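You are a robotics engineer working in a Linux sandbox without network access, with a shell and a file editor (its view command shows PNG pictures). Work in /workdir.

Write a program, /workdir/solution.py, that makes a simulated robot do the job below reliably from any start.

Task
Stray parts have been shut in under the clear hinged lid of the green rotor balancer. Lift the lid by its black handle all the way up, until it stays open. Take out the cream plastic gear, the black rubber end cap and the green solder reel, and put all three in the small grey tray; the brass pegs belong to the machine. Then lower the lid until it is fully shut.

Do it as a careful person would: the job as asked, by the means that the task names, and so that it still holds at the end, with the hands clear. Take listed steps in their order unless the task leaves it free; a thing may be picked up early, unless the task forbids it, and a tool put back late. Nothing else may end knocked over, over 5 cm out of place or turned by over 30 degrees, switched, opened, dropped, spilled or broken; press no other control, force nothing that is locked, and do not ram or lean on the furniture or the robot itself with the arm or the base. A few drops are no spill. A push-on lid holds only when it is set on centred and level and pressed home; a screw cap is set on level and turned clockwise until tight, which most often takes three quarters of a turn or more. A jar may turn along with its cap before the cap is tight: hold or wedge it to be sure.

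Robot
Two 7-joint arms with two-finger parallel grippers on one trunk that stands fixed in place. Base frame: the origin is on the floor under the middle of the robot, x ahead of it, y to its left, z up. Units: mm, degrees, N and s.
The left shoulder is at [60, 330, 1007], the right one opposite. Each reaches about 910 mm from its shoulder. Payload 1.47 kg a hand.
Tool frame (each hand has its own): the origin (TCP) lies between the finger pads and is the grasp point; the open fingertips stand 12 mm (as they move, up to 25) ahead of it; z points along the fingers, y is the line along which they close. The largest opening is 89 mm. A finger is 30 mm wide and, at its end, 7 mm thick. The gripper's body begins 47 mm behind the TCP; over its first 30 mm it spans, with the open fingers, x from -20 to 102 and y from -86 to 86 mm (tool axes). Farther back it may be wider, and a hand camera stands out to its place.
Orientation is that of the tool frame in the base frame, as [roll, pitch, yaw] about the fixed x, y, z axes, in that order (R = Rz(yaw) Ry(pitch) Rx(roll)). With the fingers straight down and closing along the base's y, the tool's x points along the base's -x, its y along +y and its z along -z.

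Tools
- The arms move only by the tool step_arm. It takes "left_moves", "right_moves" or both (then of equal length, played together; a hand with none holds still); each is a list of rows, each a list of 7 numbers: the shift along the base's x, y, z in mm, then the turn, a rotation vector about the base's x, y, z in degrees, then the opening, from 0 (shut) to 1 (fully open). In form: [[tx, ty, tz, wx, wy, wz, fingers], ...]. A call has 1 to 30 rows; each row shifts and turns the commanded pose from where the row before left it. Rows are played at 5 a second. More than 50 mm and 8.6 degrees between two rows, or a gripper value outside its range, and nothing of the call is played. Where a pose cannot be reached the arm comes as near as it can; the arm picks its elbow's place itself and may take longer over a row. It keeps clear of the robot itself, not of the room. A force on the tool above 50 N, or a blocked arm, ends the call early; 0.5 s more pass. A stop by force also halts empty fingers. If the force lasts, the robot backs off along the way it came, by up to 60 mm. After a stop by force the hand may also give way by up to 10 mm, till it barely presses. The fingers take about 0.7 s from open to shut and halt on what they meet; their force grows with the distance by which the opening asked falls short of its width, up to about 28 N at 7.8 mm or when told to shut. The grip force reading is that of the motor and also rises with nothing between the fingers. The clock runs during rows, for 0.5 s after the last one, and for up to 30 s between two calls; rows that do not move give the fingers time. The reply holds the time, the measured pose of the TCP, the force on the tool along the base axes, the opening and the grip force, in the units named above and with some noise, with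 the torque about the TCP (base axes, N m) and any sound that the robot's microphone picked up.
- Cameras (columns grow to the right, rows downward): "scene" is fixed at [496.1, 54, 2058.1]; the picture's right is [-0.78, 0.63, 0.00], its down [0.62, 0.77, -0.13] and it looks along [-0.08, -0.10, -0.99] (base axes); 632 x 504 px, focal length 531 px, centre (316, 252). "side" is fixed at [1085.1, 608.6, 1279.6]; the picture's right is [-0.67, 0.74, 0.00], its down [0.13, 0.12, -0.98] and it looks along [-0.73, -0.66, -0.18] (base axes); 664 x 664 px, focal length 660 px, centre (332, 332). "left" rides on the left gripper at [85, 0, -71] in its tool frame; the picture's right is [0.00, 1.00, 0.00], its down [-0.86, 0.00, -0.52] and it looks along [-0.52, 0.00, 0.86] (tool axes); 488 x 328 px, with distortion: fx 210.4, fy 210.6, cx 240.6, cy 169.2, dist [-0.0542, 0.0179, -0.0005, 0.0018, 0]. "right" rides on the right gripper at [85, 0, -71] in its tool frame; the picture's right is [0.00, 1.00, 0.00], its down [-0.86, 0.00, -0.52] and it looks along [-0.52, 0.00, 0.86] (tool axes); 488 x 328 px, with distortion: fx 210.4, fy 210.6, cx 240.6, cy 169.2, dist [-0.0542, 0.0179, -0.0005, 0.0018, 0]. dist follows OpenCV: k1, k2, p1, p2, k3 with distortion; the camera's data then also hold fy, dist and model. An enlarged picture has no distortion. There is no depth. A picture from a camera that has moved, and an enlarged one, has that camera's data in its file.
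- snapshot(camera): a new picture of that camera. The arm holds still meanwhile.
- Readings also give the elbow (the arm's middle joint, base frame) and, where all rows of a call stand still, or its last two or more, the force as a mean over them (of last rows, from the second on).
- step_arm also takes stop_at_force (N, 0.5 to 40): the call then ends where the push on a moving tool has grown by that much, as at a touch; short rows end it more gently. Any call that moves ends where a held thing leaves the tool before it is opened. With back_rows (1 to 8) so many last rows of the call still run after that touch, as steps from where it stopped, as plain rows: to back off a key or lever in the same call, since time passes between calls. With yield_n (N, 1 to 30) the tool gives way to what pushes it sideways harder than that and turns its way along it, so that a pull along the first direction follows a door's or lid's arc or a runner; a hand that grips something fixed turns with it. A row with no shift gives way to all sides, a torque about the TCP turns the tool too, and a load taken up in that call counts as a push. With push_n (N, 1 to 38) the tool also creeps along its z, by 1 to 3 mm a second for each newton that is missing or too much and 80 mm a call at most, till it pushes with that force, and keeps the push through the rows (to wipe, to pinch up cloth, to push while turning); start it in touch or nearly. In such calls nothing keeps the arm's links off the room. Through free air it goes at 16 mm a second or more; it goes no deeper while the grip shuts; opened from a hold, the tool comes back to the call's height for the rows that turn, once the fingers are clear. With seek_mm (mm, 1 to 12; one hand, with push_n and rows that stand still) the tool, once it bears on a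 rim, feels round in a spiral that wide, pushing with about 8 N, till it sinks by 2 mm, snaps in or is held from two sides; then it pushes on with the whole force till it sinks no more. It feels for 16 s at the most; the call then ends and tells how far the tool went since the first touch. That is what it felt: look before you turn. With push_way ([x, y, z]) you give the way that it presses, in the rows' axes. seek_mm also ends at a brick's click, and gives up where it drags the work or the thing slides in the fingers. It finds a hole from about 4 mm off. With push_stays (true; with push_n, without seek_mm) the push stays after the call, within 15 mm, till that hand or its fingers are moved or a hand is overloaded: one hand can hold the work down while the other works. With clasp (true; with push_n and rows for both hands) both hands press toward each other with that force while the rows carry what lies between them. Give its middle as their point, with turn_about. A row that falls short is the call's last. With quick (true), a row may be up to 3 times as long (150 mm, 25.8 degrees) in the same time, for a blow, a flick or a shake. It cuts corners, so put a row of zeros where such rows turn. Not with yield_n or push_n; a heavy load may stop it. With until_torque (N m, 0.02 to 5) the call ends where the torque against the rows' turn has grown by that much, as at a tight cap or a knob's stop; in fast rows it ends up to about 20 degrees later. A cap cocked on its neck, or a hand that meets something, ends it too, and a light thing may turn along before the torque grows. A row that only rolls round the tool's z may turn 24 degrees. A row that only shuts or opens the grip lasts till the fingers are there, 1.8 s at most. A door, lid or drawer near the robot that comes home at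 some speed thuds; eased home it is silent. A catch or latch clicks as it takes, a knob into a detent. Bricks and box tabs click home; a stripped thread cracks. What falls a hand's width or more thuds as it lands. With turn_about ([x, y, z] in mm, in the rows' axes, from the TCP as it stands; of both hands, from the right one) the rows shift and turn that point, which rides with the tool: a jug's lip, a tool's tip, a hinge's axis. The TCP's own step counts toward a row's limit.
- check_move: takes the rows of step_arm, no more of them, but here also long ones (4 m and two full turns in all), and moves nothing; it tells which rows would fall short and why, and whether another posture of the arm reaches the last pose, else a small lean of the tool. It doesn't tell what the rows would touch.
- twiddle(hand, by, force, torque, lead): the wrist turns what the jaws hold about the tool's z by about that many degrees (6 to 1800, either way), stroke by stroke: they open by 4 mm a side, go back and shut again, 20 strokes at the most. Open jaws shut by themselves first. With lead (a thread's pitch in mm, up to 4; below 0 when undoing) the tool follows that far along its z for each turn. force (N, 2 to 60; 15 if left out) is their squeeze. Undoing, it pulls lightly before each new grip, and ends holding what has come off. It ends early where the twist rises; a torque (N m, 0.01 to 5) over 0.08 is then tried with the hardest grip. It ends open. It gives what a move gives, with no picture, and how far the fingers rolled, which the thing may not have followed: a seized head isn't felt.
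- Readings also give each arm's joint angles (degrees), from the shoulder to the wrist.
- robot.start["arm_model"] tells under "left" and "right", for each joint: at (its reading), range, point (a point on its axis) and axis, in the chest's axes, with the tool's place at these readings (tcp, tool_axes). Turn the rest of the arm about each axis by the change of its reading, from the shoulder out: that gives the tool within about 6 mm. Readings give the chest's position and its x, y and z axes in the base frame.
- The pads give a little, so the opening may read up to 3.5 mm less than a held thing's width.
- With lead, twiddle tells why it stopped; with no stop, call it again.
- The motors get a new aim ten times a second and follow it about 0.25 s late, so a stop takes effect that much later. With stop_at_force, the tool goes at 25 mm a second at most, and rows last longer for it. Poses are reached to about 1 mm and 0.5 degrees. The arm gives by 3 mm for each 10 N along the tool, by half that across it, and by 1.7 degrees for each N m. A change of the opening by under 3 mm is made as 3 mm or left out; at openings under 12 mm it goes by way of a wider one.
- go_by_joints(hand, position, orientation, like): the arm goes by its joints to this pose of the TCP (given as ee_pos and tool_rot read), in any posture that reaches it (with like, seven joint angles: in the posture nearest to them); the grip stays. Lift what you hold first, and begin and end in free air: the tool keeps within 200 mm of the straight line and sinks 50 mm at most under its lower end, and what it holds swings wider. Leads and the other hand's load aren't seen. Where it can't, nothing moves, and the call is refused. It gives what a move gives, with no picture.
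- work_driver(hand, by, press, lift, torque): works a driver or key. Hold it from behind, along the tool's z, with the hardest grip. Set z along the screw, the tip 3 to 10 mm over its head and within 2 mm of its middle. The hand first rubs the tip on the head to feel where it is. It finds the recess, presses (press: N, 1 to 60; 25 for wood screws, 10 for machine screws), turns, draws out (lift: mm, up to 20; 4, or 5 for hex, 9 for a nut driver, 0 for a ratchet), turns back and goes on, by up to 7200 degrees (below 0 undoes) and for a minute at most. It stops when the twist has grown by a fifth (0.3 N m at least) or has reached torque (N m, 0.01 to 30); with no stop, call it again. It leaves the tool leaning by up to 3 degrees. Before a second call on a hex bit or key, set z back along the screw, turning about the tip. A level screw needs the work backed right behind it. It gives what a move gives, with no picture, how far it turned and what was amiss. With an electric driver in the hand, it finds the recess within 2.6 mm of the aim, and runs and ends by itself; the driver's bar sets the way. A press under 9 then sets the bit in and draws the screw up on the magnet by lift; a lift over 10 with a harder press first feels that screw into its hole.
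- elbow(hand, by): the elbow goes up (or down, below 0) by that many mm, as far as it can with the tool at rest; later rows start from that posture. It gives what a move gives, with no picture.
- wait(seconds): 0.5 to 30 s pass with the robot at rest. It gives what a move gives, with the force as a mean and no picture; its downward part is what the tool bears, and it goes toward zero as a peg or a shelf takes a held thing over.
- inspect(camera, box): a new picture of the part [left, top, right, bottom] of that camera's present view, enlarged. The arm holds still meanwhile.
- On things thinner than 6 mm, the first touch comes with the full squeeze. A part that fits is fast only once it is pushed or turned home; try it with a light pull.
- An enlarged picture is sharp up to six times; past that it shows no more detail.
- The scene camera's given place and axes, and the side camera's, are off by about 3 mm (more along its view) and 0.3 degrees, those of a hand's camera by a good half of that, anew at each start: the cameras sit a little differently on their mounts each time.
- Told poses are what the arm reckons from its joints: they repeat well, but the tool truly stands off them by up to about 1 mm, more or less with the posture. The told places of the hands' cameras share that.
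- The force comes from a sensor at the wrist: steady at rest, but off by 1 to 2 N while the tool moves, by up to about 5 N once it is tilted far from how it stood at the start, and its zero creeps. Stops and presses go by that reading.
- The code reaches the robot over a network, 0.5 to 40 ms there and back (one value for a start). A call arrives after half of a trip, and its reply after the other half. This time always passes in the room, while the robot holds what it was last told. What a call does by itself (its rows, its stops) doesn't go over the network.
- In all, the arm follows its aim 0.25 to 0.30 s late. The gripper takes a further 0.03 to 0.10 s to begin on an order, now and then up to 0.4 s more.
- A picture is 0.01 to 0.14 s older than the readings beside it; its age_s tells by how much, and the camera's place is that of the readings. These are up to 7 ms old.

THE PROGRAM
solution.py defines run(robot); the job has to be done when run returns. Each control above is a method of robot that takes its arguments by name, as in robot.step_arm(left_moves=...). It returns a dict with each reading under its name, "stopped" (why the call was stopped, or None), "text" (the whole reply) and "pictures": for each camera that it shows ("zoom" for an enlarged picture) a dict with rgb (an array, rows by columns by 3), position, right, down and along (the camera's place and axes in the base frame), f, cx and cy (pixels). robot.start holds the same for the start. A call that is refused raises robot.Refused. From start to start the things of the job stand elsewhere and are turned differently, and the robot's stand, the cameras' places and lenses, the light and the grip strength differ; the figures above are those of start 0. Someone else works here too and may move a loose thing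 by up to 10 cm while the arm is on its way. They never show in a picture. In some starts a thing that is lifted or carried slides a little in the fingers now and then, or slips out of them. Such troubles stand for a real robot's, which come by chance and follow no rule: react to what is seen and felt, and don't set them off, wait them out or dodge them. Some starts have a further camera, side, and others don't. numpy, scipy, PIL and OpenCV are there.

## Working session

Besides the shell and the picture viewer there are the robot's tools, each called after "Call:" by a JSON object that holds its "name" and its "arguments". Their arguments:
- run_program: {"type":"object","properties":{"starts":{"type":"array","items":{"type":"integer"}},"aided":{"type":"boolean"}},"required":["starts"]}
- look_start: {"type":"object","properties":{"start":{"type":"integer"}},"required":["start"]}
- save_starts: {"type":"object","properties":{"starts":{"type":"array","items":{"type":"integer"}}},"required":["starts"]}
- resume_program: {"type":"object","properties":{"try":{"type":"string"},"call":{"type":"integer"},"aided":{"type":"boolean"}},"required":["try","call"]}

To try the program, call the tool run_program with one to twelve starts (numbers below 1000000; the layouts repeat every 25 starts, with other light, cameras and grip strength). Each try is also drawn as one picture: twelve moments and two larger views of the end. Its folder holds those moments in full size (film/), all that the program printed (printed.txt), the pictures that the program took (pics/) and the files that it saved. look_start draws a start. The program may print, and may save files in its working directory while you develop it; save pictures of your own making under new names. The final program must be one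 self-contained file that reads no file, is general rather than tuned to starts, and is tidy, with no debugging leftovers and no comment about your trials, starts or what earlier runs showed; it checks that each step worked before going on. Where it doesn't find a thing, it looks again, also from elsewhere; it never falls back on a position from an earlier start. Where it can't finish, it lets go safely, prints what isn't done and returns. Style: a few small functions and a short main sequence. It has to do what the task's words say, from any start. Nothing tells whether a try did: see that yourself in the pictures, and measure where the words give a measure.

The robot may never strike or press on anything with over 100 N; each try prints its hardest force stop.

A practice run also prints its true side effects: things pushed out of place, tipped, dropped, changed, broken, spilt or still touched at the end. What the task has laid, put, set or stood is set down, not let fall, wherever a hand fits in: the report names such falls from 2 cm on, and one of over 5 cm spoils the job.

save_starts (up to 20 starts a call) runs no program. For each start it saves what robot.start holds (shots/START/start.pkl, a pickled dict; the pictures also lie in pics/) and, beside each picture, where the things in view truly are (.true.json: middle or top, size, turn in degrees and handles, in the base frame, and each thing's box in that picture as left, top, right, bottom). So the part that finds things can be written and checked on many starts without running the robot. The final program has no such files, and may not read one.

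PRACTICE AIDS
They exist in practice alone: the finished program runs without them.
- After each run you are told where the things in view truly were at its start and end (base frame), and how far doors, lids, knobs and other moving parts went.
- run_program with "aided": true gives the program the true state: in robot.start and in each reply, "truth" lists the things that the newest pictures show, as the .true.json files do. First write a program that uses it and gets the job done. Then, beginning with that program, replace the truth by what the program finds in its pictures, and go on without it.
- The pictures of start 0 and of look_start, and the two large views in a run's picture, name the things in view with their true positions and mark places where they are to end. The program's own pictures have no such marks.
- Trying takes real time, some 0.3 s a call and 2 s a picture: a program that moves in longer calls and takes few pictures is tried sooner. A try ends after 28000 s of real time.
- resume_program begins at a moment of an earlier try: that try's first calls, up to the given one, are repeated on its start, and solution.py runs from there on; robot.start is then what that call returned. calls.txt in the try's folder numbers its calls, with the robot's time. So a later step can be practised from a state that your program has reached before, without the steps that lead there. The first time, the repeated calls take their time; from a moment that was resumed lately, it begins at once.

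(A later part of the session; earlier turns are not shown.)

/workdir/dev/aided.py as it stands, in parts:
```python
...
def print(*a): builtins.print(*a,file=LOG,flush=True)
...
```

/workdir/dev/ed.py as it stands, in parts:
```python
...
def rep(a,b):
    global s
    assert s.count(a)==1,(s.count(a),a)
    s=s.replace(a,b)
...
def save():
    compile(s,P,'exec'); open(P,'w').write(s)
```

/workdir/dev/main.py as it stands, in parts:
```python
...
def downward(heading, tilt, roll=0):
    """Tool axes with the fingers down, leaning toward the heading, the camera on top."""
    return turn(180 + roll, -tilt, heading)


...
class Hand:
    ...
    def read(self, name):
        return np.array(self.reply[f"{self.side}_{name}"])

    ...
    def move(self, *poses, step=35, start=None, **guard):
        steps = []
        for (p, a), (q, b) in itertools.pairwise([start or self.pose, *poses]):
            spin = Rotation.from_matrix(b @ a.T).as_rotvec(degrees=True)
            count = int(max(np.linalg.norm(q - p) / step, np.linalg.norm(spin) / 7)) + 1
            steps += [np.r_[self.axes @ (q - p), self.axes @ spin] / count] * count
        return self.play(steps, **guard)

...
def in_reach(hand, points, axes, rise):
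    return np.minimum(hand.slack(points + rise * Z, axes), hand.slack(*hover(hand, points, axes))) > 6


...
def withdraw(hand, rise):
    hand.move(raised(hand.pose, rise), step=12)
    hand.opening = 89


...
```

```bash
cd /workdir; for r in runs/021_*; do echo "== $r"; grep -E "lid_angle|swing|False|!" $r/log.txt | grep -v "0.1\] -> 90 " | sed -E 's/ #[0-9]+ t .*//; s/lid_angle \[[^]]*\] ->/L/; s/swing//; s/ +/ /g' | sed -E 's/^(L .*) F .*/\1/' | cut -c1-110 | tr '\n' ';' | tr -d "'[]"; echo; done; python3 - <<'E'
import re,glob
lo={}
for f in glob.glob('/workdir/runs/02[01]_*/log.txt'):
    n=sum(1 for l in open(f) if l.startswith('   pic'))
    print(f.split('/')[-2],n,end='; ')
E
sed -n 1,60p dev/main.py
```

```text
== runs/021_start111
 bar_grip, 0.0, 90.0, 2 -> 90.0 lid 89.6 F -7. -0.8 -5.4;L 90.2 lid 89.6; bar_push, 89.2, 93.5, 1 -> 93.5 lid 92.9 F -6.7 0.2 -0.6; bar_push, 93.5, 96.5, 0.1 -> 95.0 lid 95.0 F -4.2 -0.1 -1.4;L 95.0 lid 95.0;L 95.0 lid 95.0; lip_grip, 95.0, 84.0, 1 -> 84.0 lid 84.4 F 5.9 2. 0.7; lip_grip, 84.0, 84, 0.1 -> 84 lid 84.4 F 5.9 2. 0.7;L 85.0 lid 84.4; bar_grip, 85.0, 1.5, 2 -> 1.5 lid 1.8 F 1.1 0.2 1.1; bar_grip, 1.5, -1.5, 0.1 -> 0.0 lid -0.0 F  0.3 0.8 -0.3;L 0.0 lid -0.0;
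== runs/021_start130
 bar_grip, 0.0, 87.3, 2 -> 87.3 lid 87.7 F -5.5 -2.3 -7.5; bar_grip, 87.3, 87.3, 0.1 -> 87.3 lid 87.7 F -5.5 -2.3 -7.5;L 87.6 lid 87.8; bar_push, 86.4, 93.5, 1 -> 93.5 lid 93.4 F -6.8 -1. -1. ; bar_push, 93.5, 96.5, 0.1 -> 94.8 lid 95.0 F -5.1 -0.7 -2.3;L 95.0 lid 95.0;L 95.0 lid 95.0; lip_grip, 95.0, 81.3, 1 -> 81.3 lid 81.5 F 4.5 1.9 2.1; lip_grip, 81.3, 81.3, 0.1 -> 81.3 lid 81.5 F 4.5 1.9 2.1;L 81.4 lid 81.5; bar_grip, 81.4, 1.5, 2 -> 1.5 lid 1.9 F 1. 2.7 1.4; bar_grip, 1.5, -1.5, 0.1 -> 0.0 lid -0.0 F 0.4 0.7 0.7;L 0.0 lid -0.0;
== runs/021_start134
 bar_grip, 0.0, 88.0, 2 -> 88.0 lid 87.5 F -6.3 0.1 -4.8; bar_grip, 88.0, 88.0, 0.1 -> 88.0 lid 87.5 F -6.3 0.1 -4.8;L 87.4 lid 87.5; bar_push, 86.4, 93.5, 1 -> 93.5 lid 93.1 F -6.5 -1.6 0.6; bar_push, 93.5, 96.4, 0.1 -> 95.0 lid 95.0 F -4.1 -2. -1.9;L 95.0 lid 95.0;L 95.0 lid 95.0; lip_grip, 94.8, 82.0, 1 -> 82.0 lid 82.4 F  5.4 -1.2 4.1; lip_grip, 82.0, 82.0, 0.1 -> 82.0 lid 82.4 F  5.4 -1.2 4.1;L 82.3 lid 82.4; bar_grip, 82.4, 1.5, 2 -> 1.5 lid 1.7 F 1.2 0.6 2.1; bar_grip, 1.5, -1.5, 0.1 -> 0.0 lid -0.0 F 1.1 0.3 1.2;L 0.0 lid -0.0;
== runs/021_start135
 bar_grip, 0.0, 88.0, 2 -> 88.0 lid 88.5 F -6.2 -1.2 -8. ; bar_grip, 88.0, 88.0, 0.1 -> 88.0 lid 88.5 F -6.2 -1.2 -8. ;L 88.7 lid 88.5; bar_push, 87.6, 93.5, 1 -> 93.5 lid 93.2 F -6.6 -0.4 -1.3; bar_push, 93.5, 96.3, 0.1 -> 95.0 lid 95.0 F -2.6 -0.1 1.6;L 95.0 lid 95.0;L 95.0 lid 95.0; lip_grip, 95.0, 82.0, 1 -> 82.0 lid 82.3 F 6.3 1.5 1. ; lip_grip, 82.0, 82.0, 0.1 -> 82.0 lid 82.3 F 6.3 1.5 1. ;L 82.5 lid 82.3; bar_grip, 82.4, 1.5, 2 -> 1.5 lid 1.9 F  0.8 -1.8 0.6; bar_grip, 1.5, -1.5, 0.1 -> 0.0 lid -0.0 F  0.6 -0.8 0.4;L 0.0 lid -0.0;
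021_start135 13; 021_start130 13; 021_start134 13; 020_start139 13; 020_start126 14; 020_start104 16; 021_start111 17; 020_start113 13; 020_start111 18; 020_start133 13; """Open the rotor balancer's lid, put the stray parts in the tray and shut the lid again."""
import contextlib
import functools
import itertools
from collections import namedtuple

import cv2
import numpy as np
from scipy.interpolate import interp1d
from scipy.ndimage import map_coordinates
from scipy.spatial.transform import Rotation, Slerp

X, Y, Z = np.eye(3)

# Sizes are in mm and places in the machine's frame: its origin is on the bench under the
# middle of the shut lid's handle, x points toward the hinge and z up.
BAR, BAR_LENGTH, BAR_RADIUS = np.array([0, 0, 106.3]), 114, 6
LIP, HINGE, WIDE_OPEN = np.array([40, 0, 53.]), np.array([434, 0, 216.]), 95
LID_FORCES = (10, 10, 10, 18, 26)  # N against the lid's stops, try after try
DISC, PEG_CIRCLE = np.array([218, 0, 66.]), 95
TRAY_HALF, TRAY_CORNER, TRAY_BAND, TRAY_RIM, TRAY_FLOOR = np.array([101, 76.]), 30, 10.5, 50, 4
PARTS = ("gear", "cap", "reel")
SIZES = {"gear": (23.5, 12), "cap": (12.5, 18), "reel": (27.5, 30), "pegs": (6, 20)}  # radius, height
BENCH_HEIGHT, TRAVEL_HEIGHT, WALL_Y = 800, 150, 171

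# How much a pixel's lightness, greenness and warmth speak for a thing rather than its background.
TONES = {"handle": (-2, -10, 0), "tray": (4, -10, 0), "pegs": (0, 0, 3),
         "gear": (6, 0, 5), "cap": (-2.5, -1, 0), "reel": (0, 8, 2)}
# The flat gear's tone and the radius at which it ends inward: in the shade, on a glaring disc, and glaring itself.
GEAR_LOOKS = [((8, 0, 42), 11), ((-3, 0, 42), 11), ((6, 0, 0), 5)]
SURE, SURE_STANDING, SURE_LYING = 0.5, 0.57, {"gear": 0.95, "reel": 0.6}

# An upright prism with a rounded rectangle for its outline; hollow if it has a wall.
Solid = namedtuple("Solid", "x y half_x half_y top bottom yaw corner wall", defaults=(0, 0, 0, 0))
BENCH = Solid(160, 200, 260, 400, 0)
FLOORS = [Solid(240, 0, 200, 180, 50), Solid(*DISC[:2], 128, 128, DISC[2], corner=128)]
WALLS = [Solid(245, 171, 193, 9, 100), Solid(245, -171, 193, 9, 100)]
FIXED = FLOORS + WALLS + [
    Solid(420, 171, 20, 9, 220), Solid(420, -171, 20, 9, 220),  # hinge posts
    Solid(380, 178, 65, 5, 700, 205), Solid(380, -178, 65, 5, 700, 205), Solid(445, 0, 20, 180, 700),  # open lid
    Solid(240, -330, 165, 128, 195), Solid(420, 372, 140, 108, 150), Solid(178, 640, 140, 140, 50),  # neighbours
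]
LOOKOUTS = [DISC, (80, 330, 0), (200, 280, 0), (40, 450, 0), (0, 200, 0), (20, -50, 0)]


class Trouble(Exception):
    """A step did not work, and trying again did not help."""


# ---------------------------------------------------------------- geometry

def turn(x=0, y=0, z=0):
    return Rotation.from_euler("xyz", np.stack(np.broadcast_arrays(x, y, z), -1), degrees=True).as_matrix()


def unit(v):
    return v / np.linalg.norm(v, axis=-1, keepdims=True)


def heading_of(v):
```

```bash
cd /workdir && wc -l dev/main.py && sed -n 1,420p dev/main.py
```

```text
812 dev/main.py
"""Open the rotor balancer's lid, put the stray parts in the tray and shut the lid again."""
import contextlib
import functools
import itertools
from collections import namedtuple

import cv2
import numpy as np
from scipy.interpolate import interp1d
from scipy.ndimage import map_coordinates
from scipy.spatial.transform import Rotation, Slerp

X, Y, Z = np.eye(3)

# Sizes are in mm and places in the machine's frame: its origin is on the bench under the
# middle of the shut lid's handle, x points toward the hinge and z up.
BAR, BAR_LENGTH, BAR_RADIUS = np.array([0, 0, 106.3]), 114, 6
LIP, HINGE, WIDE_OPEN = np.array([40, 0, 53.]), np.array([434, 0, 216.]), 95
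LID_FORCES = (10, 10, 10, 18, 26)  # N against the lid's stops, try after try
DISC, PEG_CIRCLE = np.array([218, 0, 66.]), 95
TRAY_HALF, TRAY_CORNER, TRAY_BAND, TRAY_RIM, TRAY_FLOOR = np.array([101, 76.]), 30, 10.5, 50, 4
PARTS = ("gear", "cap", "reel")
SIZES = {"gear": (23.5, 12), "cap": (12.5, 18), "reel": (27.5, 30), "pegs": (6, 20)}  # radius, height
BENCH_HEIGHT, TRAVEL_HEIGHT, WALL_Y = 800, 150, 171

# How much a pixel's lightness, greenness and warmth speak for a thing rather than its background.
TONES = {"handle": (-2, -10, 0), "tray": (4, -10, 0), "pegs": (0, 0, 3),
         "gear": (6, 0, 5), "cap": (-2.5, -1, 0), "reel": (0, 8, 2)}
# The flat gear's tone and the radius at which it ends inward: in the shade, on a glaring disc, and glaring itself.
GEAR_LOOKS = [((8, 0, 42), 11), ((-3, 0, 42), 11), ((6, 0, 0), 5)]
SURE, SURE_STANDING, SURE_LYING = 0.5, 0.57, {"gear": 0.95, "reel": 0.6}

# An upright prism with a rounded rectangle for its outline; hollow if it has a wall.
Solid = namedtuple("Solid", "x y half_x half_y top bottom yaw corner wall", defaults=(0, 0, 0, 0))
BENCH = Solid(160, 200, 260, 400, 0)
FLOORS = [Solid(240, 0, 200, 180, 50), Solid(*DISC[:2], 128, 128, DISC[2], corner=128)]
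WALLS = [Solid(245, 171, 193, 9, 100), Solid(245, -171, 193, 9, 100)]
FIXED = FLOORS + WALLS + [
    Solid(420, 171, 20, 9, 220), Solid(420, -171, 20, 9, 220),  # hinge posts
    Solid(380, 178, 65, 5, 700, 205), Solid(380, -178, 65, 5, 700, 205), Solid(445, 0, 20, 180, 700),  # open lid
    Solid(240, -330, 165, 128, 195), Solid(420, 372, 140, 108, 150), Solid(178, 640, 140, 140, 50),  # neighbours
]
LOOKOUTS = [DISC, (80, 330, 0), (200, 280, 0), (40, 450, 0), (0, 200, 0), (20, -50, 0)]


class Trouble(Exception):
    """A step did not work, and trying again did not help."""


# ---------------------------------------------------------------- geometry

def turn(x=0, y=0, z=0):
    return Rotation.from_euler("xyz", np.stack(np.broadcast_arrays(x, y, z), -1), degrees=True).as_matrix()


def unit(v):
    return v / np.linalg.norm(v, axis=-1, keepdims=True)


def heading_of(v):
    return np.degrees(np.arctan2(v[1], v[0]))


def span(low, high, step):
    return np.linspace(low, high, int(np.ceil(abs(high - low) / step)) + 1)


def grid(*axes):
    return np.stack(np.meshgrid(*axes, indexing="ij"), -1).reshape(-1, len(axes))


def ring(count):
    return turn(z=np.arange(count) * 360 / count) @ X


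def downward(heading, tilt, roll=0):
    """Tool axes with the fingers down, leaning toward the heading, the camera on top."""
    return turn(180 + roll, -tilt, heading)


def backed(pose, by):
    return pose[0] - by * pose[1][:, 2], pose[1]


def raised(pose, by):
    return pose[0] + by * Z, pose[1]


def outline(points, solid):
    """Distance, seen from above, from the solid's outline; below zero inside it."""
    c, s = np.cos(np.radians(solid.yaw)), np.sin(np.radians(solid.yaw))
    x, y = points[..., 0] - solid.x, points[..., 1] - solid.y
    u = abs(c * x + s * y) - solid.half_x + solid.corner
    v = abs(c * y - s * x) - solid.half_y + solid.corner
    return np.hypot(u.clip(0), v.clip(0)) + np.maximum(u, v).clip(None, 0) - solid.corner


def distance(points, solids):
    nearest = np.full(points.shape[:-1], np.inf)
    for solid in solids:
        flat = outline(points, solid)
        if solid.wall:
            flat = abs(flat + solid.wall / 2) - solid.wall / 2
        high = np.maximum(points[..., 2] - solid.top, solid.bottom - points[..., 2])
        nearest = np.minimum(nearest, np.hypot(flat.clip(0), high.clip(0)) + np.maximum(flat, high).clip(None, 0))
    return nearest


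def ground(points, solids, margin=0):
    """The height of the highest solid under each point, or within the margin of it."""
    return np.max([solid.top * (outline(points, solid) < margin) for solid in solids], 0)


def fingertip(gap):
    """How far the fingertips stand ahead of the tool's origin."""
    return np.interp(gap, [0, 35, 60, 89], [25.5, 25, 21.5, 12.5])


def finger_shape(gap):
    """Points on both fingers and their links, in tool axes."""
    tip, y = fingertip(gap), gap / 2
    knuckle = [0, np.interp(gap, [0, 35, 89], [54, 69, 86]), np.interp(gap, [0, 35, 89], [-38, -46, -68])]
    link = np.linspace([0, y + 18, tip - 42], knuckle, 6)
    finger = np.r_[grid(span(-15, 15, 5), [y, y + 7], [tip, tip - 8, tip - 18, tip - 30]),
                   grid([-8, 0, 8], [y + 13.5], [tip - 8, tip - 18, tip - 30, tip - 40]), link + 8 * X, link - 8 * X]
    return np.array([finger, finger * [1, -1, 1]])


def hand_shape(gap):
    body = np.r_[grid([-20, 0, 20], span(-51, 51, 17), [-47, -80]), grid([-55], [-17, 17], [-85, -125]),
                 grid([78, 95, 110], [-15, 15], [-66, -95]), grid([-40, 0, 40], [-45, 0, 45], [-150, -210, -280])]
    return np.concatenate([*finger_shape(gap), body])


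def clearance(points, axes, gap, solids):
    """The room that the hand has at each of these poses; its body wants 6 mm more than its fingers."""
    shape = hand_shape(gap)
    return (distance(points[:, None] + shape @ axes.transpose(0, 2, 1), solids) - 6 * (shape[:, 2] < -46)).min(1)


# ---------------------------------------------------------------- the arm

class Hand:
    """One arm with its camera. A pose is (point, axes) in the frame that origin and axes give."""

    def __init__(self, robot, side):
        self.robot, self.side, self.reply = robot, side, robot.start
        self.origin, self.axes, self.lens_offset = np.zeros(3), np.eye(3), np.zeros(3)
        self.opening = 89
        model = robot.start["arm_model"][side]
        joints, bend = np.array(model["point"]), np.array(model["axis"][3])
        self.base = joints[1] + robot.start["chest position"]
        self.length = sum(np.linalg.norm(np.cross(joints[3] - joints[i], bend)) for i in (1, 4))
        wrist = np.array(model["tool_axes"]) @ (joints[4] - model["tcp"])
        self.wrist_back, self.wrist_aside = -wrist[2], np.hypot(*wrist[:2])

    def read(self, name):
        return np.array(self.reply[f"{self.side}_{name}"])

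    def local(self, point):
        return (point - self.origin) @ self.axes

    @property
    def pose(self):
        return self.local(self.read("ee_pos")), self.axes.T @ turn(*self.read("tool_rot"))

    @property
    def shoulder(self):
        return self.local(self.base)

    @property
    def gap(self):
        return float(self.read("finger_gap"))

    @property
    def holds(self):
        return self.opening == 0 and self.gap > 2.5

    def slack(self, point, axes):
        """By how much the arm is longer than these poses need."""
        flange = point - self.wrist_back * axes[..., 2] - self.shoulder
        along = (flange * axes[..., 2]).sum(-1)
        aside = np.linalg.norm(np.cross(flange, axes[..., 2]), axis=-1)
        return self.length - np.hypot(along, aside - self.wrist_aside)

    def play(self, steps, **guard):
        """Play the steps and come to rest; tell whether the hand got to their end."""
        rows = np.c_[[*steps, np.zeros(6), np.zeros(6)], np.full(len(steps) + 2, self.opening / 89)]
        for some in np.split(rows, range(30, len(rows), 30)):
            goal = self.read("ee_pos") + some[:, :3].sum(0)
            self.reply = self.robot.step_arm(**{f"{self.side}_moves": some.tolist()}, **guard)
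            if self.reply["stopped"] or np.linalg.norm(self.read("ee_pos") - goal) > 12:
                self.reply = self.robot.wait(seconds=0.5)
                return False
        return True

    def move(self, *poses, step=35, start=None, **guard):
        steps = []
        for (p, a), (q, b) in itertools.pairwise([start or self.pose, *poses]):
            spin = Rotation.from_matrix(b @ a.T).as_rotvec(degrees=True)
            count = int(max(np.linalg.norm(q - p) / step, np.linalg.norm(spin) / 7)) + 1
            steps += [np.r_[self.axes @ (q - p), self.axes @ spin] / count] * count
        return self.play(steps, **guard)

    def grip(self, opening):
        self.opening = min(float(opening), 89)
        self.play([np.zeros(6)])

    def unwind(self, refuge):
        """Restore the usual posture, at the refuge if that takes a wide swing: the joints creep to their ends."""
        def twisted(limit):
            return abs(self.read("joint angles")[2]) > limit or self.read("joint angles")[5] < -20

        if twisted(35):
            self.move(refuge)
        if twisted(18):
            joints, position = self.read("joint angles"), self.read("ee_pos")
            joints[:3] = heading_of(position - self.base), joints[1] * np.cos(np.radians(joints[2])), 0
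            joints[4:] = joints[4:].clip([-70, 40, -70], [70, 180, 70])
            with contextlib.suppress(self.robot.Refused):
                self.reply = self.robot.go_by_joints(hand=self.side, position=position.tolist(),
                                                     orientation=self.read("tool_rot").tolist(), like=joints.tolist())

    def look(self, target, radius):
        """An enlarged view of what lies round the target."""
        wide = View(self, self.robot.snapshot(camera=self.side)["pictures"][self.side])
        corners = wide.project(target + radius * np.array([[-1.5, -1, 0], [1.5, 1, 0]]) @ wide.axes.T)
        box = np.clip(corners, 0, wide.tones.shape[1::-1]).astype(int)
        if (box[1] - box[0]).min() < 30:
            box = np.array([(0, 0), wide.tones.shape[1::-1]])
        return View(self, self.robot.inspect(camera=self.side, box=box.ravel().tolist())["pictures"]["zoom"])


# ---------------------------------------------------------------- seeing

class View:
    """A picture from a hand's camera, without the pixels that the fingers and their load hide."""

    def __init__(self, hand, picture):
        point, axes = hand.pose
        self.eye = hand.local(picture["position"]) + axes @ hand.lens_offset
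        self.axes = hand.axes.T @ np.c_[picture["right"], picture["down"], picture["along"]]
        self.focal, self.middle = picture["f"], np.array([picture["cx"], picture["cy"]]) - 0.5
        red, green, blue = np.log(cv2.GaussianBlur(np.float32(picture["rgb"]), (0, 0), 0.9) + 12).transpose(2, 0, 1)
        self.tones = np.dstack([(red + green + blue) / 3, green - (red + blue) / 2, red - blue])
        hidden = np.zeros(red.shape, np.uint8)
        load = [ring(12) * (hand.gap / 2 + 4) + 10 * Z] if hand.holds else []
        for block in [*finger_shape(hand.gap), *load]:
            cv2.fillConvexPoly(hidden, cv2.convexHull(np.int32(self.project(point + block @ axes.T))), 1)
        self.tones[hidden > 0] = np.nan

    def project(self, points):
        local = (points - self.eye) @ self.axes
        return self.middle + self.focal * local[..., :2] / local[..., 2:].clip(1)

    def shows(self, points):
        pixels = self.project(points)
        return ((pixels > 0) & (pixels < self.tones.shape[1::-1])).all(-1)

    def match(self, tone, edges, normals, margin, hidden=0.4):
        """Up to 1: how clearly and evenly the tone ends at these edges; -1 if too few of them are in view."""
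        pixels = self.project(np.array([edges - margin * normals, edges + margin * normals]))
        inside, outside = map_coordinates(self.tones @ tone, pixels.T[::-1], order=1, cval=np.nan).T
        step = np.ma.masked_invalid(np.tanh(inside - outside))
        return np.where(step.mask.mean(-1) < hidden, (step.mean(-1) - step.std(-1) / 2).filled(-1), -1)


def search(score, guess, reach, step):
    """The values within reach of the guess that score best on ever finer grids, and their score."""
    tries = guess + grid(*(span(-r, r, s) for r, s in zip(reach, step)))
    nudges = grid(*([-s, 0, s] for s in step * np.sign(reach)))
    for level, margin in enumerate((4.5, 3, 2, 1.3, 1), 1):
        scores = np.concatenate([score(some, margin) for some in np.array_split(tries, len(tries) // 5000 + 1)])
        best = tries[np.argsort(-scores)[:20]]
        tries = np.unique(np.concatenate(best[:, None] + nudges / 2 ** level), axis=0)
    found = best[(abs(best - best[0]) <= step).all(1)].mean(0)
    return found, score(found[None], 3)[0]


def handle_match(view, middles, axes, margin):
    """Match the sides of the bar and its posts, and the bar's ends."""
    back = axes.transpose(0, 2, 1)
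    core = middles[:, None] + np.r_[grid([0], span(-40, 40, 16), [0]), grid([14, 26], [-51, 51], [0])] @ back
    sides = unit(np.cross(np.repeat([Y, X], [6, 4], 0) @ back, core - view.eye))
    ends = np.array([Y, Y, -Y, -Y]) @ back
    edges = [core + BAR_RADIUS * sides, core - BAR_RADIUS * sides, middles[:, None] + BAR_LENGTH / 2 * ends]
    return view.match(TONES["handle"], np.concatenate(edges, 1), np.concatenate([sides, -sides, ends], 1), margin)


def tray_match(view, tries, margin):
    """Match both edges of the rim, for tries of (x, y, yaw)."""
    sides, corners = np.repeat(ring(4), 5, 0), ring(8)[1::2]
    core = np.r_[sides + np.cross(Z, sides) * np.tile(span(-1, 1, 0.5), 4)[:, None], np.sign(corners)]
    core, normals = core * [*(TRAY_HALF - TRAY_CORNER), 0] + TRAY_RIM * Z, np.r_[sides, corners]
    edges = np.r_[core + TRAY_CORNER * normals, core + (TRAY_CORNER - TRAY_BAND) * normals]
    back = turn(z=-tries[:, 2])
    edges = tries[:, None] * [1, 1, 0] + edges @ back
    return view.match(TONES["tray"], edges, np.r_[normals, -normals] @ back, margin, hidden=0.5)


def round_match(view, thing, feet, margin):
    """Match the silhouettes of upright cylinders, for tries of one or more feet each."""
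    (radius, height), normals = SIZES[thing], np.tile(ring(24), (feet.shape[1], 1))
    edges = np.repeat(feet, 24, 1) + radius * normals
    edges[..., 2] += height * (((view.eye - edges) * normals).sum(-1) < 0)
    if thing != "gear":
        return view.match(TONES[thing], edges, normals, margin)
    return np.max([view.match(tone, np.concatenate([edges, feet + hole * ring(12) + height * Z], 1),
                              np.r_[normals, -ring(12)], margin) for tone, hole in GEAR_LOOKS], 0)


def lying_match(view, thing, feet, yaws):
    """Match the gear's silhouette, or both sides of the reel's thin flanges, with the axis level at these yaws."""
    (radius, length), (cos, sin) = SIZES[thing], ring(16)[1:8].T[:2, :, None]
    middles, axes = feet + radius * Z, (turn(z=yaws) @ X)[:, None]
    sight = unit(middles - view.eye)
    slant = (axes * sight).sum(-1, keepdims=True)
    axes, slant = np.where(slant < 0, -axes, axes), abs(slant)
    across, end = unit(np.cross(axes, sight)), (length / 2 - 1.5) * axes
    arc = (radius - 1) * (cos * across + sin * np.cross(axes, across))
    outward = unit(cos * slant * across + sin * np.cross(sight, across))
    if thing == "gear":
        rims = [arc + end, -arc - end, cos * end + (radius - 3) * across, cos * end - (radius - 3) * across]
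        normals = [outward, -outward, across.repeat(7, 1), -across.repeat(7, 1)]
    else:
        rims, normals = [arc + end, arc + end, arc - end, -arc - end], [outward, -outward] * 2
    rims, normals = np.concatenate(rims, 1), np.concatenate(normals, 1)
    scores = view.match(TONES[thing], middles + rims + 3.5 * normals, normals, 3.5)
    return scores - (slant.ravel() > 0.3) * (thing == "gear")


def peg_feet(angles):
    return DISC + PEG_CIRCLE * ring(3) @ turn(z=-angles)


def post(foot, radius, height):
    return Solid(*foot[:2], radius, radius, foot[2] + height, corner=radius)


def spread(solid):
    """The radius of the circle round a solid's outline."""
    return np.hypot(solid.half_x - solid.corner, solid.half_y - solid.corner) + solid.corner


class Scene:
    """Where things were last seen, and which of them have been seen since anything was touched."""

    def __init__(self):
        self.places = {name: DISC for name in PARTS} | {"tray": np.array(LOOKOUTS[1])}
        self.trays, self.pegs, self.parts, self.fresh, self.misses = [], [], {}, set(), []
        self.may_lie = {"reel"}

    def others(self, name):
        return [solid for other, solid in self.parts.items() if other != name]

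    def solids(self, without):
        return FIXED + self.trays + self.pegs + self.others(without)

    def failed_headings(self, name):
        return [heading for place, heading in self.misses if np.linalg.norm(place - self.places[name]) < 10]

    def in_tray(self, name):
        return outline(self.places[name], self.trays[0]) < -TRAY_BAND

    def resting(self, places):
        """The points on the surfaces under these places."""
        floors = FLOORS + [tray._replace(top=TRAY_FLOOR) for tray in self.trays]
        return np.c_[places[:, :2], ground(places, floors)]

    def part_match(self, view, name, tries, margin):
        """Match a standing part for tries of (x, y), or a lying one for tries of (x, y, yaw)."""
        feet, scores, lying = self.resting(tries)[:, None], np.full(len(tries), -1.), tries.shape[1] == 3
        ok = view.shows(feet[:, 0]) & (outline(tries, BENCH) < 0)
        if ok.any():
            scores[ok] = (lying_match(view, name, feet[ok], tries[ok, 2]) if lying else
                          round_match(view, name, feet[ok], margin))
        ok = scores > 0
        sight = feet[ok] + SIZES[name][1] * Z + unit(view.eye - feet[ok]) * span(0, 200, 20)[:, None]
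        scores[ok] *= distance(sight, FIXED + self.trays + self.others(name) * lying).min(1) > 2
        return scores

    def find_part(self, view, name, spot):
        (radius, height), match = SIZES[name], functools.partial(self.part_match, view, name)
        place, score = search(match, spot[:2], [280, 280], [5, 5])
        foot = self.resting(place[None])[0]
        solid = post(foot, radius, height + 3)
        if name in self.may_lie and score < 0.95:
            place, other = search(match, spot * [1, 1, 0], [280, 280, 84], [5, 5, 12])
            if other > max(score, SURE_LYING[name]):
                score, foot = other, self.resting(place[None])[0]
                solid = Solid(*foot[:2], height / 2, radius, foot[2] + 2 * radius, yaw=place[2])
        if score > SURE_STANDING:
            self.places[name], self.parts[name] = foot, solid
            self.fresh.add(name)

    def notice(self, view, spot, parts=PARTS):
        """Take in what the view shows round the spot of the tray, the pegs and these parts."""
        (x, y, yaw), score = search(lambda t, m: tray_match(view, t, m), spot * [1, 1, 0], [200, 200, 90], [8, 8, 6])
        if score > SURE:
            self.places["tray"] = np.array([x, y, 0])
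            self.trays = [Solid(x, y, *TRAY_HALF, TRAY_RIM, yaw=yaw, corner=TRAY_CORNER, wall=14)]
            self.fresh.add("tray")
        (angle,), score = search(lambda t, m: round_match(view, "pegs", peg_feet(t[:, 0]), m), [0], [60], [2])
        if score > SURE / 2:
            self.pegs = [post(foot, SIZES["pegs"][0] + 1.5, SIZES["pegs"][1] + 1) for foot in peg_feet(angle)]
        for name in reversed(parts):
            self.find_part(view, name, spot)


def find_machine(hand):
    """Set the hand's frame on the machine. Views from four sides also tell how the lens sits on the hand."""
    def sight(spot, radius, reach):
        view = hand.look(spot, radius)
        found, score = search(lambda t, m: handle_match(view, t[:, :3], turn(z=t[:, 3]), m),
                              np.r_[spot, 0], reach, [6, 8, 12, 6])
        return view, found, score

    for y in (-100, 150, -350):
        spot = np.array([450, y, BENCH_HEIGHT]) + BAR
        hand.move((spot + [-120, 0, 320], downward(180, 0)))
```

```bash
cd /workdir && sed -n 420,900p dev/main.py
```

```text
        hand.move((spot + [-120, 0, 320], downward(180, 0)))
        _, found, score = sight(spot, 200, [200, 300, 0, 24])
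        if score > SURE:
            break
    else:
        raise Trouble("the lid's handle is nowhere to be seen")
    hand.origin, hand.axes = found[:3] - BAR, turn(z=found[3])
    equations, yaws = [np.eye(3, 7, 3) / 4], []
    for angles in ((180, 0), (90, 0), (0, 25), (90, 0, -45)):
        hand.move(backed((BAR, downward(*angles)), 150))
        view, found, score = sight(BAR, 75, [24, 24, 24, 6])
        if score > SURE:
            ray = unit(found[:3] - view.eye)
            equations.append((np.eye(3) - np.outer(ray, ray)) @ np.c_[np.eye(3), -hand.pose[1], view.eye])
            yaws.append(found[3])
    if len(yaws) < 3:
        raise Trouble("the lid's handle can't be made out from close by")
    equations = np.concatenate(equations)
    middle, hand.lens_offset = np.linalg.lstsq(equations[:, :6], equations[:, 6], rcond=None)[0].reshape(2, 3)
    hand.origin, hand.axes = hand.origin + hand.axes @ (middle - BAR), hand.axes @ turn(z=np.mean(yaws))


# ---------------------------------------------------------------- the lid

def on_lid(point, angle):
    return HINGE + turn(y=angle) @ (point - HINGE)


def lid_pose(point, angle, pitch, short, yaw=0):
    """The tool pitched down, its jaws one above the other, this far short of a point of the lid."""
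    return backed((on_lid(point, angle), turn(0, pitch, yaw) @ np.c_[Y, Z, X]), short)


def bar_grip(angle):
    """The grip on the handle, which turns in the jaws as the lid rises."""
    return lid_pose(BAR - 22 * Y, angle, max(np.interp(angle, [0, 50, 85], [40, 25, 8]), angle - 78), 10)


def bar_push(angle):
    """The corner of the shut fingertips against the handle reaches farther than a grip on it."""
    pitch = np.interp(angle, [89, WIDE_OPEN], [8, -2])
    return lid_pose(BAR - 34 * Y + 2 * X, angle, pitch, fingertip(0) + BAR_RADIUS + 3, yaw=12)


def lip_grip(angle):
    """The lid's front edge stays within reach where the handle does not."""
    return lid_pose(LIP - 22 * Y, angle, angle - 90, 6)


def farthest(hand, pose_at):
    """The widest angle of the lid at which the arm reaches this pose."""
    return next((a for a in span(WIDE_OPEN + 1.5, 0, 0.1) if hand.slack(*pose_at(a)) > 1), 0)


def arc_angle(hand, pose_at):
    """The angle of the lid that goes with the hand's place."""
    return min(span(0, WIDE_OPEN, 0.2), key=lambda angle: np.linalg.norm(pose_at(angle)[0] - hand.pose[0]))


def swing(hand, pose_at, start, end, step, **guard):
    """Follow the lid's arc in stages, a grip giving way to what pushes across it; tell about where it ended."""
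    for a, b in itertools.pairwise(span(start, end, 8)):
        way, force = unit(pose_at(a + 0.1)[0] - pose_at(a)[0]), hand.read("wrist_force") @ hand.axes
        give = 0.12 * (force - way * (force @ way)) * hand.holds
        path = [pose_at(angle) for angle in span(a, b, step)]
        path = [(point + give * i / (len(path) - 1), axes) for i, (point, axes) in enumerate(path)]
        if not hand.move(*path[1:], start=path[0], **guard) or (pose_at is not bar_push and not hand.holds):
            return arc_angle(hand, pose_at)
    return end


def lid_angle(hand, about):
    """Look at the handle, which should be at about this angle, and tell how far open the lid is."""
    def match(tries, margin):
        axes, drift = turn(y=tries[:, 2]), tries * [1, 1, 0] * (0.2 + tries[:, 2:] / WIDE_OPEN)
        return handle_match(view, HINGE + np.einsum("nij,nj->ni", axes, BAR + drift - HINGE), axes, margin)

    hand.opening = 89
    for back, radius in ((90, 90), (130, 300)):
        hand.move(backed(bar_grip(min(about, 90)), back))
        view = hand.look(on_lid(BAR, about), radius)
        (*_, angle), score = search(match, [0, 0, WIDE_OPEN / 2], [3, 6, 50], [3, 3, 0.5])
        if score > SURE:
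            return np.clip(angle, 0, WIDE_OPEN)
    raise Trouble("the lid's handle has gone out of sight")


def work_lid(hand, pose_at, start, end, force):
    """Move the lid, and ease it into a stop with this force if the end lies near one; tell its angle then."""
    pushing = pose_at is bar_push
    start -= pushing
    hand.unwind(backed(hand.pose, 120))
    hand.grip(0 if pushing else 26)
    hand.move(backed(pose_at(start), 45))
    hand.move(pose_at(start), step=5, stop_at_force=7)
    if np.linalg.norm(hand.pose[0] - pose_at(start)[0]) < 12:
        start = arc_angle(hand, pose_at)
        hand.grip(0)
        if pushing or (hand.holds and hand.gap < 2 * BAR_RADIUS + 3):
            near = np.clip(end, min(1.5, start), max(WIDE_OPEN - 1.5, start))
            start = swing(hand, pose_at, start, near, 2 if pose_at is bar_grip else 1)
            if start == near:
                start = swing(hand, pose_at, near, end, 0.12, stop_at_force=force)
    if not pushing:
        hand.grip(26)
    hand.move(backed(hand.pose, 50))
    return lid_angle(hand, np.clip(start, 0, WIDE_OPEN))


def grip_limit(hand):
    """The widest angle at which the handle can be held."""
    top = farthest(hand, bar_grip)
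    return top if top > WIDE_OPEN + 0.5 else min(top - 1, 90)


def open_lid(hand):
    """Lift the lid by its handle as far as it goes; tell the angle at which it stays."""
    angle, limit, end = 0, grip_limit(hand), farthest(hand, bar_push)
    for force in LID_FORCES:
        if angle < limit - 2 or limit > WIDE_OPEN:
            angle = work_lid(hand, bar_grip, angle, limit, force)
        else:
            angle = work_lid(hand, bar_push, angle, end, force)
        if angle > min(end, WIDE_OPEN) - 1.2:
            break
    if angle < WIDE_OPEN - 4:
        raise Trouble(f"the lid stays at {angle:.0f} degrees")
    return angle


def shut_lid(hand, angle):
    """Lower the lid by its handle, after drawing that within reach, until it is seen to be shut."""
    angle, limit = lid_angle(hand, angle), grip_limit(hand)
    for force in LID_FORCES:
        if angle > limit:
            angle = work_lid(hand, lip_grip, angle, limit - 6, force)
        else:
            angle = work_lid(hand, bar_grip, angle, -1.5, force)
        if angle < 0.7:
            return
    raise Trouble(f"the lid stays open by {angle:.0f} degrees")


# ---------------------------------------------------------------- the parts

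BEFORE_LID = np.array([40, 0, 400.]), downward(30, 25)
GATE = np.array([120, 70, TRAVEL_HEIGHT + 10.]), downward(45, 28)


def hover(hand, point, axes):
    """Where the hand comes from, and looks from, on its way down to these poses."""
    rise = np.maximum(80, TRAVEL_HEIGHT - point[..., 2:])
    return point + rise * Z - 35 * unit((point - hand.shoulder) * [1, 1, 0]), axes


def travel(hand, pose):
    """Go to a pose at travelling height or above, past the open lid's side where that is in the way."""
    if hand.pose[0][2] < TRAVEL_HEIGHT - 10:
        hand.move(hover(hand, *hand.pose))
    if not hand.holds:
        hand.unwind(BEFORE_LID)
    start, end = hand.pose[0], pose[0]
    round_lid = (start[1] > 130) != (end[1] > 130) and max(start[0], end[0]) > 170 and start[2] < 300
    return hand.move(*[GATE] * int(round_lid), pose)


def locate(hand, scene, thing):
    """Make sure of a thing's place: look where it was, then all round, and then once more from steeper above."""
    for most, swivel in ((35, 25), (18, -15)):
        for spot in (scene.places[thing], *np.array(LOOKOUTS)):
            if thing not in scene.fresh:
                way = (spot - hand.shoulder)[:2]
                tilt = min(most, (np.linalg.norm(way) - 250) / 8)
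                travel(hand, backed((spot, downward(heading_of(way) + swivel, tilt)), 280 - 2 * tilt))
                scene.notice(hand.look(spot, 160), spot)
        if thing in scene.fresh:
            return
        scene.may_lie |= {thing} & SURE_LYING.keys()
    raise Trouble(f"the {thing} is nowhere to be seen")


def carry(hand, scene, name, pose, load):
    """Take the load, points in tool axes, to the pose slowly and low, so that a slip does little harm.

    The other parts may have been moved since they were seen: in the machine, the load stays above them everywhere.
    """
    corners = [hand.pose[0], pose[0]]
    if (corners[0][1] > WALL_Y) != (corners[1][1] > WALL_Y):
        crossing = corners[0] + (corners[1] - corners[0]) * (WALL_Y - corners[0][1]) / (corners[1] - corners[0])[1]
        corners.insert(1, np.minimum(crossing, [130, np.inf, np.inf]))
    way = np.r_[0, np.cumsum(np.linalg.norm(np.diff(corners, axis=0), axis=1))] + np.arange(len(corners))
    along = span(0, way[-1], 10)
    points = interp1d(way, corners, axis=0)(along) * [1, 1, 0]
    axes = Slerp([0, way[-1]], Rotation.from_matrix([hand.pose[1], pose[1]]))(along).as_matrix()
    shape = points[:, None] + np.r_[hand_shape(hand.gap), load] @ axes.transpose(0, 2, 1)
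    low = [solid for solid in scene.solids(name) if solid.top < 200]
    low += [FLOORS[0]._replace(top=solid.top) for solid in scene.others(name)]
    ends = corners[0][2], pose[0][2]
    needed = ((ground(shape, low, 12) - shape[..., 2]).max(1) + 10).clip(min(ends))
    needed[[0, -1]] = np.maximum(needed[[0, -1]], ends)
    points[:, 2] = (needed - 1.2 * abs(along - along[:, None])).max(1)
    return hand.move(*zip(points, axes), step=17) and hand.holds


def rise_from(foot):
    """How far the hand goes straight up and down over a thing, to clear what stands round it."""
    return max(35, max(TRAY_RIM, ground(foot, WALLS, 50)) + 10 - foot[2])


def in_reach(hand, points, axes, rise):
    return np.minimum(hand.slack(points + rise * Z, axes), hand.slack(*hover(hand, points, axes))) > 6


def grasps(hand, scene, name, heading):
    """Ways to take the part with this heading, as (merit, pose, width, opening): the more room the better."""
    part, foot = scene.parts[name], scene.places[name]
    swivel = abs(heading - heading_of(foot - hand.shoulder))
    cos, sin, _ = abs(turn(z=heading - part.yaw) @ X)
    width = 2 * (part.corner or part.half_x * sin + part.half_y * cos)
    tilt, roll, shift = grid(span(5, 35, 5), span(-16, 16, 8) if name == "cap" else [0], span(-10, 10, 5)).T
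    axes, tip = downward(heading, tilt, roll), fingertip(width)
    points = foot + turn(z=heading) @ X * (shift + 0.2 * tilt)[:, None] - tip * axes[:, :, 2]
    points[:, 2] = foot[2] + 2 - (axes[:, 2] @ grid([-15, 15], [-width / 2 - 7, width / 2 + 7], [tip]).T).min(1)
    cost = 0.012 * swivel + 0.06 * abs(tilt - 20) + 0.2 * abs(roll) + 0.04 * shift ** 2
    cost += 16 * cos * sin * (not part.corner) + sum(3 * (abs(heading - h) < 20) for h in scene.failed_headings(name))
    ok = in_reach(hand, points, axes, rise_from(foot)) & (swivel < 140)
    points, axes, cost = points[ok], axes[ok], cost[ok]
    solids = [solid for solid in scene.solids(name) if solid.top > foot[2] + 1]
    shut = np.minimum(clearance(points, axes, width, solids), clearance(*hover(hand, points, axes), 89, solids) - 8)
    for spare in (8, 5):
        room = np.minimum(shut, clearance(points, axes, width + 2 * spare, solids)).clip(None, spare - 1)
        for merit, *pose in zip(room - cost, points, axes):
            yield merit, pose, width, width + 2 * spare


def plan_grasp(hand, scene, name):
    """The best pose to take the part in, its width there and the opening to come with."""
    options = [option for heading in span(-104, 144, 8) for option in grasps(hand, scene, name, heading)]
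    if not options:
        raise Trouble(f"the {name} is out of reach")
    return max(options, key=lambda option: option[0])[1:]


def plan_place(hand, scene, name, axes, held):
    """The pose that stands the part, whose foot is at held in the tool, in the tray and leaves room for more."""
    radius, middle = spread(scene.parts[name]), scene.places["tray"]
    solids = [solid for solid in scene.solids(name) if outline(middle, solid) < 250]
    spots = middle + grid(span(-72, 72, 6), span(-48, 48, 6), [TRAY_FLOOR]) @ turn(z=-scene.trays[0].yaw)
    free = distance(spots, solids)
    index, swivel, lean = grid(np.flatnonzero(free > radius), span(-90, 90, 10), [0, 8, 16, 24]).T
    spin = heading_of(middle - hand.shoulder) - heading_of(axes[:, 0]) + swivel
    axes = turn(z=spin) @ axes @ turn(y=lean)
    points = spots[index.astype(int)] - axes @ held
    ok = in_reach(hand, points, axes, rise_from(middle)) & (abs(spin) < 160)
    if not ok.any():
        raise Trouble("the tray is out of reach")
    index, points, axes = index[ok].astype(int), points[ok], axes[ok]
    room = np.minimum(free[index] - radius, clearance(points, axes, hand.gap + 10, solids)).clip(None, 6)
    roomy = spots[np.unique(index[(free[index] > 38) & (lean[ok] < 20)])]
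    spared = (np.linalg.norm(spots[:, None] - roomy, axis=2) > radius + 42).sum(1)
    i = (room + 6 * (spared / (spared.max() + 1))[index] - (0.006 * abs(swivel) + 0.12 * lean)[ok]).argmax()
    return points[i], axes[i]


def touch_down(hand, pose, rise):
    """Come down gently on the pose until something touches; tell by how much the hand is above or beside it."""
    if hand.move(raised(pose, rise), raised(pose, 6), step=5, stop_at_force=6):
        hand.move(raised(pose, -12), step=1, stop_at_force=3)
    miss = hand.pose[0] - pose[0]
    return max(miss[2], np.hypot(*miss[:2]) - 2)


def withdraw(hand, rise):
    hand.move(raised(hand.pose, rise), step=12)
    hand.opening = 89


def let_go(hand):
    """Set down whatever the hand holds where it is."""
    if hand.holds:
        hand.move(raised(hand.pose, -hand.pose[0][2]), step=3, stop_at_force=4)
        hand.grip(hand.gap + 10)
        hand.move(backed(hand.pose, 60), step=12)


def pick(hand, scene, name):
    """Take hold of the part after a close look; tell whether that worked."""
    foot = scene.places[name]
    travel(hand, hover(hand, *plan_grasp(hand, scene, name)[0]))
    scene.fresh.discard(name)
    scene.notice(hand.look(foot, 80), foot)
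    locate(hand, scene, name)
    if np.linalg.norm(scene.places[name] - foot) > 15:
        return False
    pose, width, opening = plan_grasp(hand, scene, name)
    hand.opening = opening
    scene.fresh.clear()
    leeway = 16 if scene.failed_headings(name) else 3
    if travel(hand, hover(hand, *pose)) and touch_down(hand, pose, rise_from(foot)) < leeway:
        hand.move(raised(hand.pose, 2.5 + fingertip(width) - fingertip(hand.gap)))
        hand.grip(0)
        if min(scene.parts[name].half_x, scene.parts[name].half_y) < hand.gap < opening - 3:
            return True
        hand.grip(opening)
    scene.misses.append((foot, heading_of(pose[1][:, 0])))
    withdraw(hand, rise_from(foot))
    return False


def set_down(hand, scene, name, pose, load):
    """Stand the held part down at the pose and let go, unless something else is in the way."""
    rise = rise_from(scene.resting(pose[0][None])[0])
    if carry(hand, scene, name, raised(pose, rise), load):
        if touch_down(hand, pose, rise) < 25 and hand.holds:
            hand.move(raised(hand.pose, 1))
            hand.grip(hand.gap + 10)
            withdraw(hand, rise)
        else:
            hand.move(raised(hand.pose, 30), step=12)


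def put(hand, scene, name):
    """Put the held part in the tray, or else back where it was."""
    grasp, foot = hand.pose, scene.places[name]
    held = (foot - grasp[0]) @ grasp[1] * [1, 0, 1]
    load = held + spread(scene.parts[name]) * ring(12) @ grasp[1]
    try:
        for _ in range(3):
            tray, axes = scene.places["tray"], plan_place(hand, scene, name, grasp[1], held)[1]
            if carry(hand, scene, name, (tray + 108 * Z - 28 * unit(axes[:, 0] * [1, 1, 0]), axes), load):
                scene.notice(hand.look(tray, 160), tray, PARTS[:PARTS.index(name)])
                locate(hand, scene, "tray")
            if hand.holds:
                set_down(hand, scene, name, plan_place(hand, scene, name, grasp[1], held), load)
            scene.fresh.clear()
            if not hand.holds:
                scene.places[name] = scene.resting(hand.pose[0][None])[0]
                del scene.parts[name]
                return
        raise Trouble(f"the {name} finds no place in the tray")
    except Trouble:
        if hand.holds:
            set_down(hand, scene, name, grasp, load)
        let_go(hand)
        raise


def stow(hand, scene, name):
    """Work on the part until it is seen in the tray."""
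    for attempt in range(11):
        hand.opening = 89
        locate(hand, scene, name)
        locate(hand, scene, "tray")
        if scene.in_tray(name):
            return
        if attempt < 10 and pick(hand, scene, name):
            put(hand, scene, name)
    raise Trouble(f"the {name} can't be taken hold of")


def clear_machine(hand):
    """Stow the parts and then check them all once more; tell which are not in the tray."""
    scene, astray = Scene(), set()
    hand.move(BEFORE_LID)
    for name in PARTS * 2:
        try:
            stow(hand, scene, name)
            astray.discard(name)
        except Trouble as trouble:
            print("Trouble:", trouble)
            astray.add(name)
    travel(hand, BEFORE_LID)
    hand.unwind(BEFORE_LID)
    return sorted(astray)


def run(robot):
    idle, hand = Hand(robot, "left"), Hand(robot, "right")
    undone = ["opening the lid", "putting the parts in the tray", "shutting the lid"]
    try:
        idle.move((idle.pose[0] + [-100, 250, 60], idle.pose[1]))
        find_machine(hand)
        angle = open_lid(hand)
        del undone[0]
        undone[:1] = [f"putting the {name} in the tray" for name in clear_machine(hand)]
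        shut_lid(hand, angle)
        del undone[-1]
        hand.move(raised(hand.pose, 100))
    except (Trouble, robot.Refused) as trouble:
        print("Giving up:", trouble)
        with contextlib.suppress(robot.Refused):
            let_go(hand)
    print("Not done: " + ", ".join(undone) if undone else "Done.")
```

```bash
cd /workdir/dev && cat ed.py && python3 - <<'EOF'
from ed import *
rep('''def in_reach(hand, points, axes, rise):
''','''def in_reach(hand, points, axes, rise):
    """Whether the arm reaches these poses and the way down to them."""
''')
rep('''def withdraw(hand, rise):
''','''def withdraw(hand, rise):
    """Rise clear of what stands round the fingers; they open fully with the next move."""
''')
rep('''def downward(heading, tilt, roll=0):''','''def downward(heading, tilt, roll=0):''')
save()
EOF
cd /workdir && cp dev/main.py solution.py && python3 -c "import ast;ast.parse(open('solution.py').read())" && grep -n "truth\|open(\|import" solution.py && awk '{ if (length($0)>m) m=length($0) } END {print m}' solution.py
```

```text
"""tiny patch helper for dev/main.py"""
P='/workdir/dev/main.py'
s=open(P).read()
def rep(a,b):
    global s
    assert s.count(a)==1,(s.count(a),a)
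    s=s.replace(a,b)
def between(a,b,new):
    global s
    i=s.index(a); j=s.index(b,i) if b else len(s)
    s=s[:i]+new+s[j:]
def save():
    compile(s,P,'exec'); open(P,'w').write(s)
2:import contextlib
3:import functools
4:import itertools
5:from collections import namedtuple
7:import cv2
8:import numpy as np
9:from scipy.interpolate import interp1d
10:from scipy.ndimage import map_coordinates
11:from scipy.spatial.transform import Rotation, Slerp
118
```

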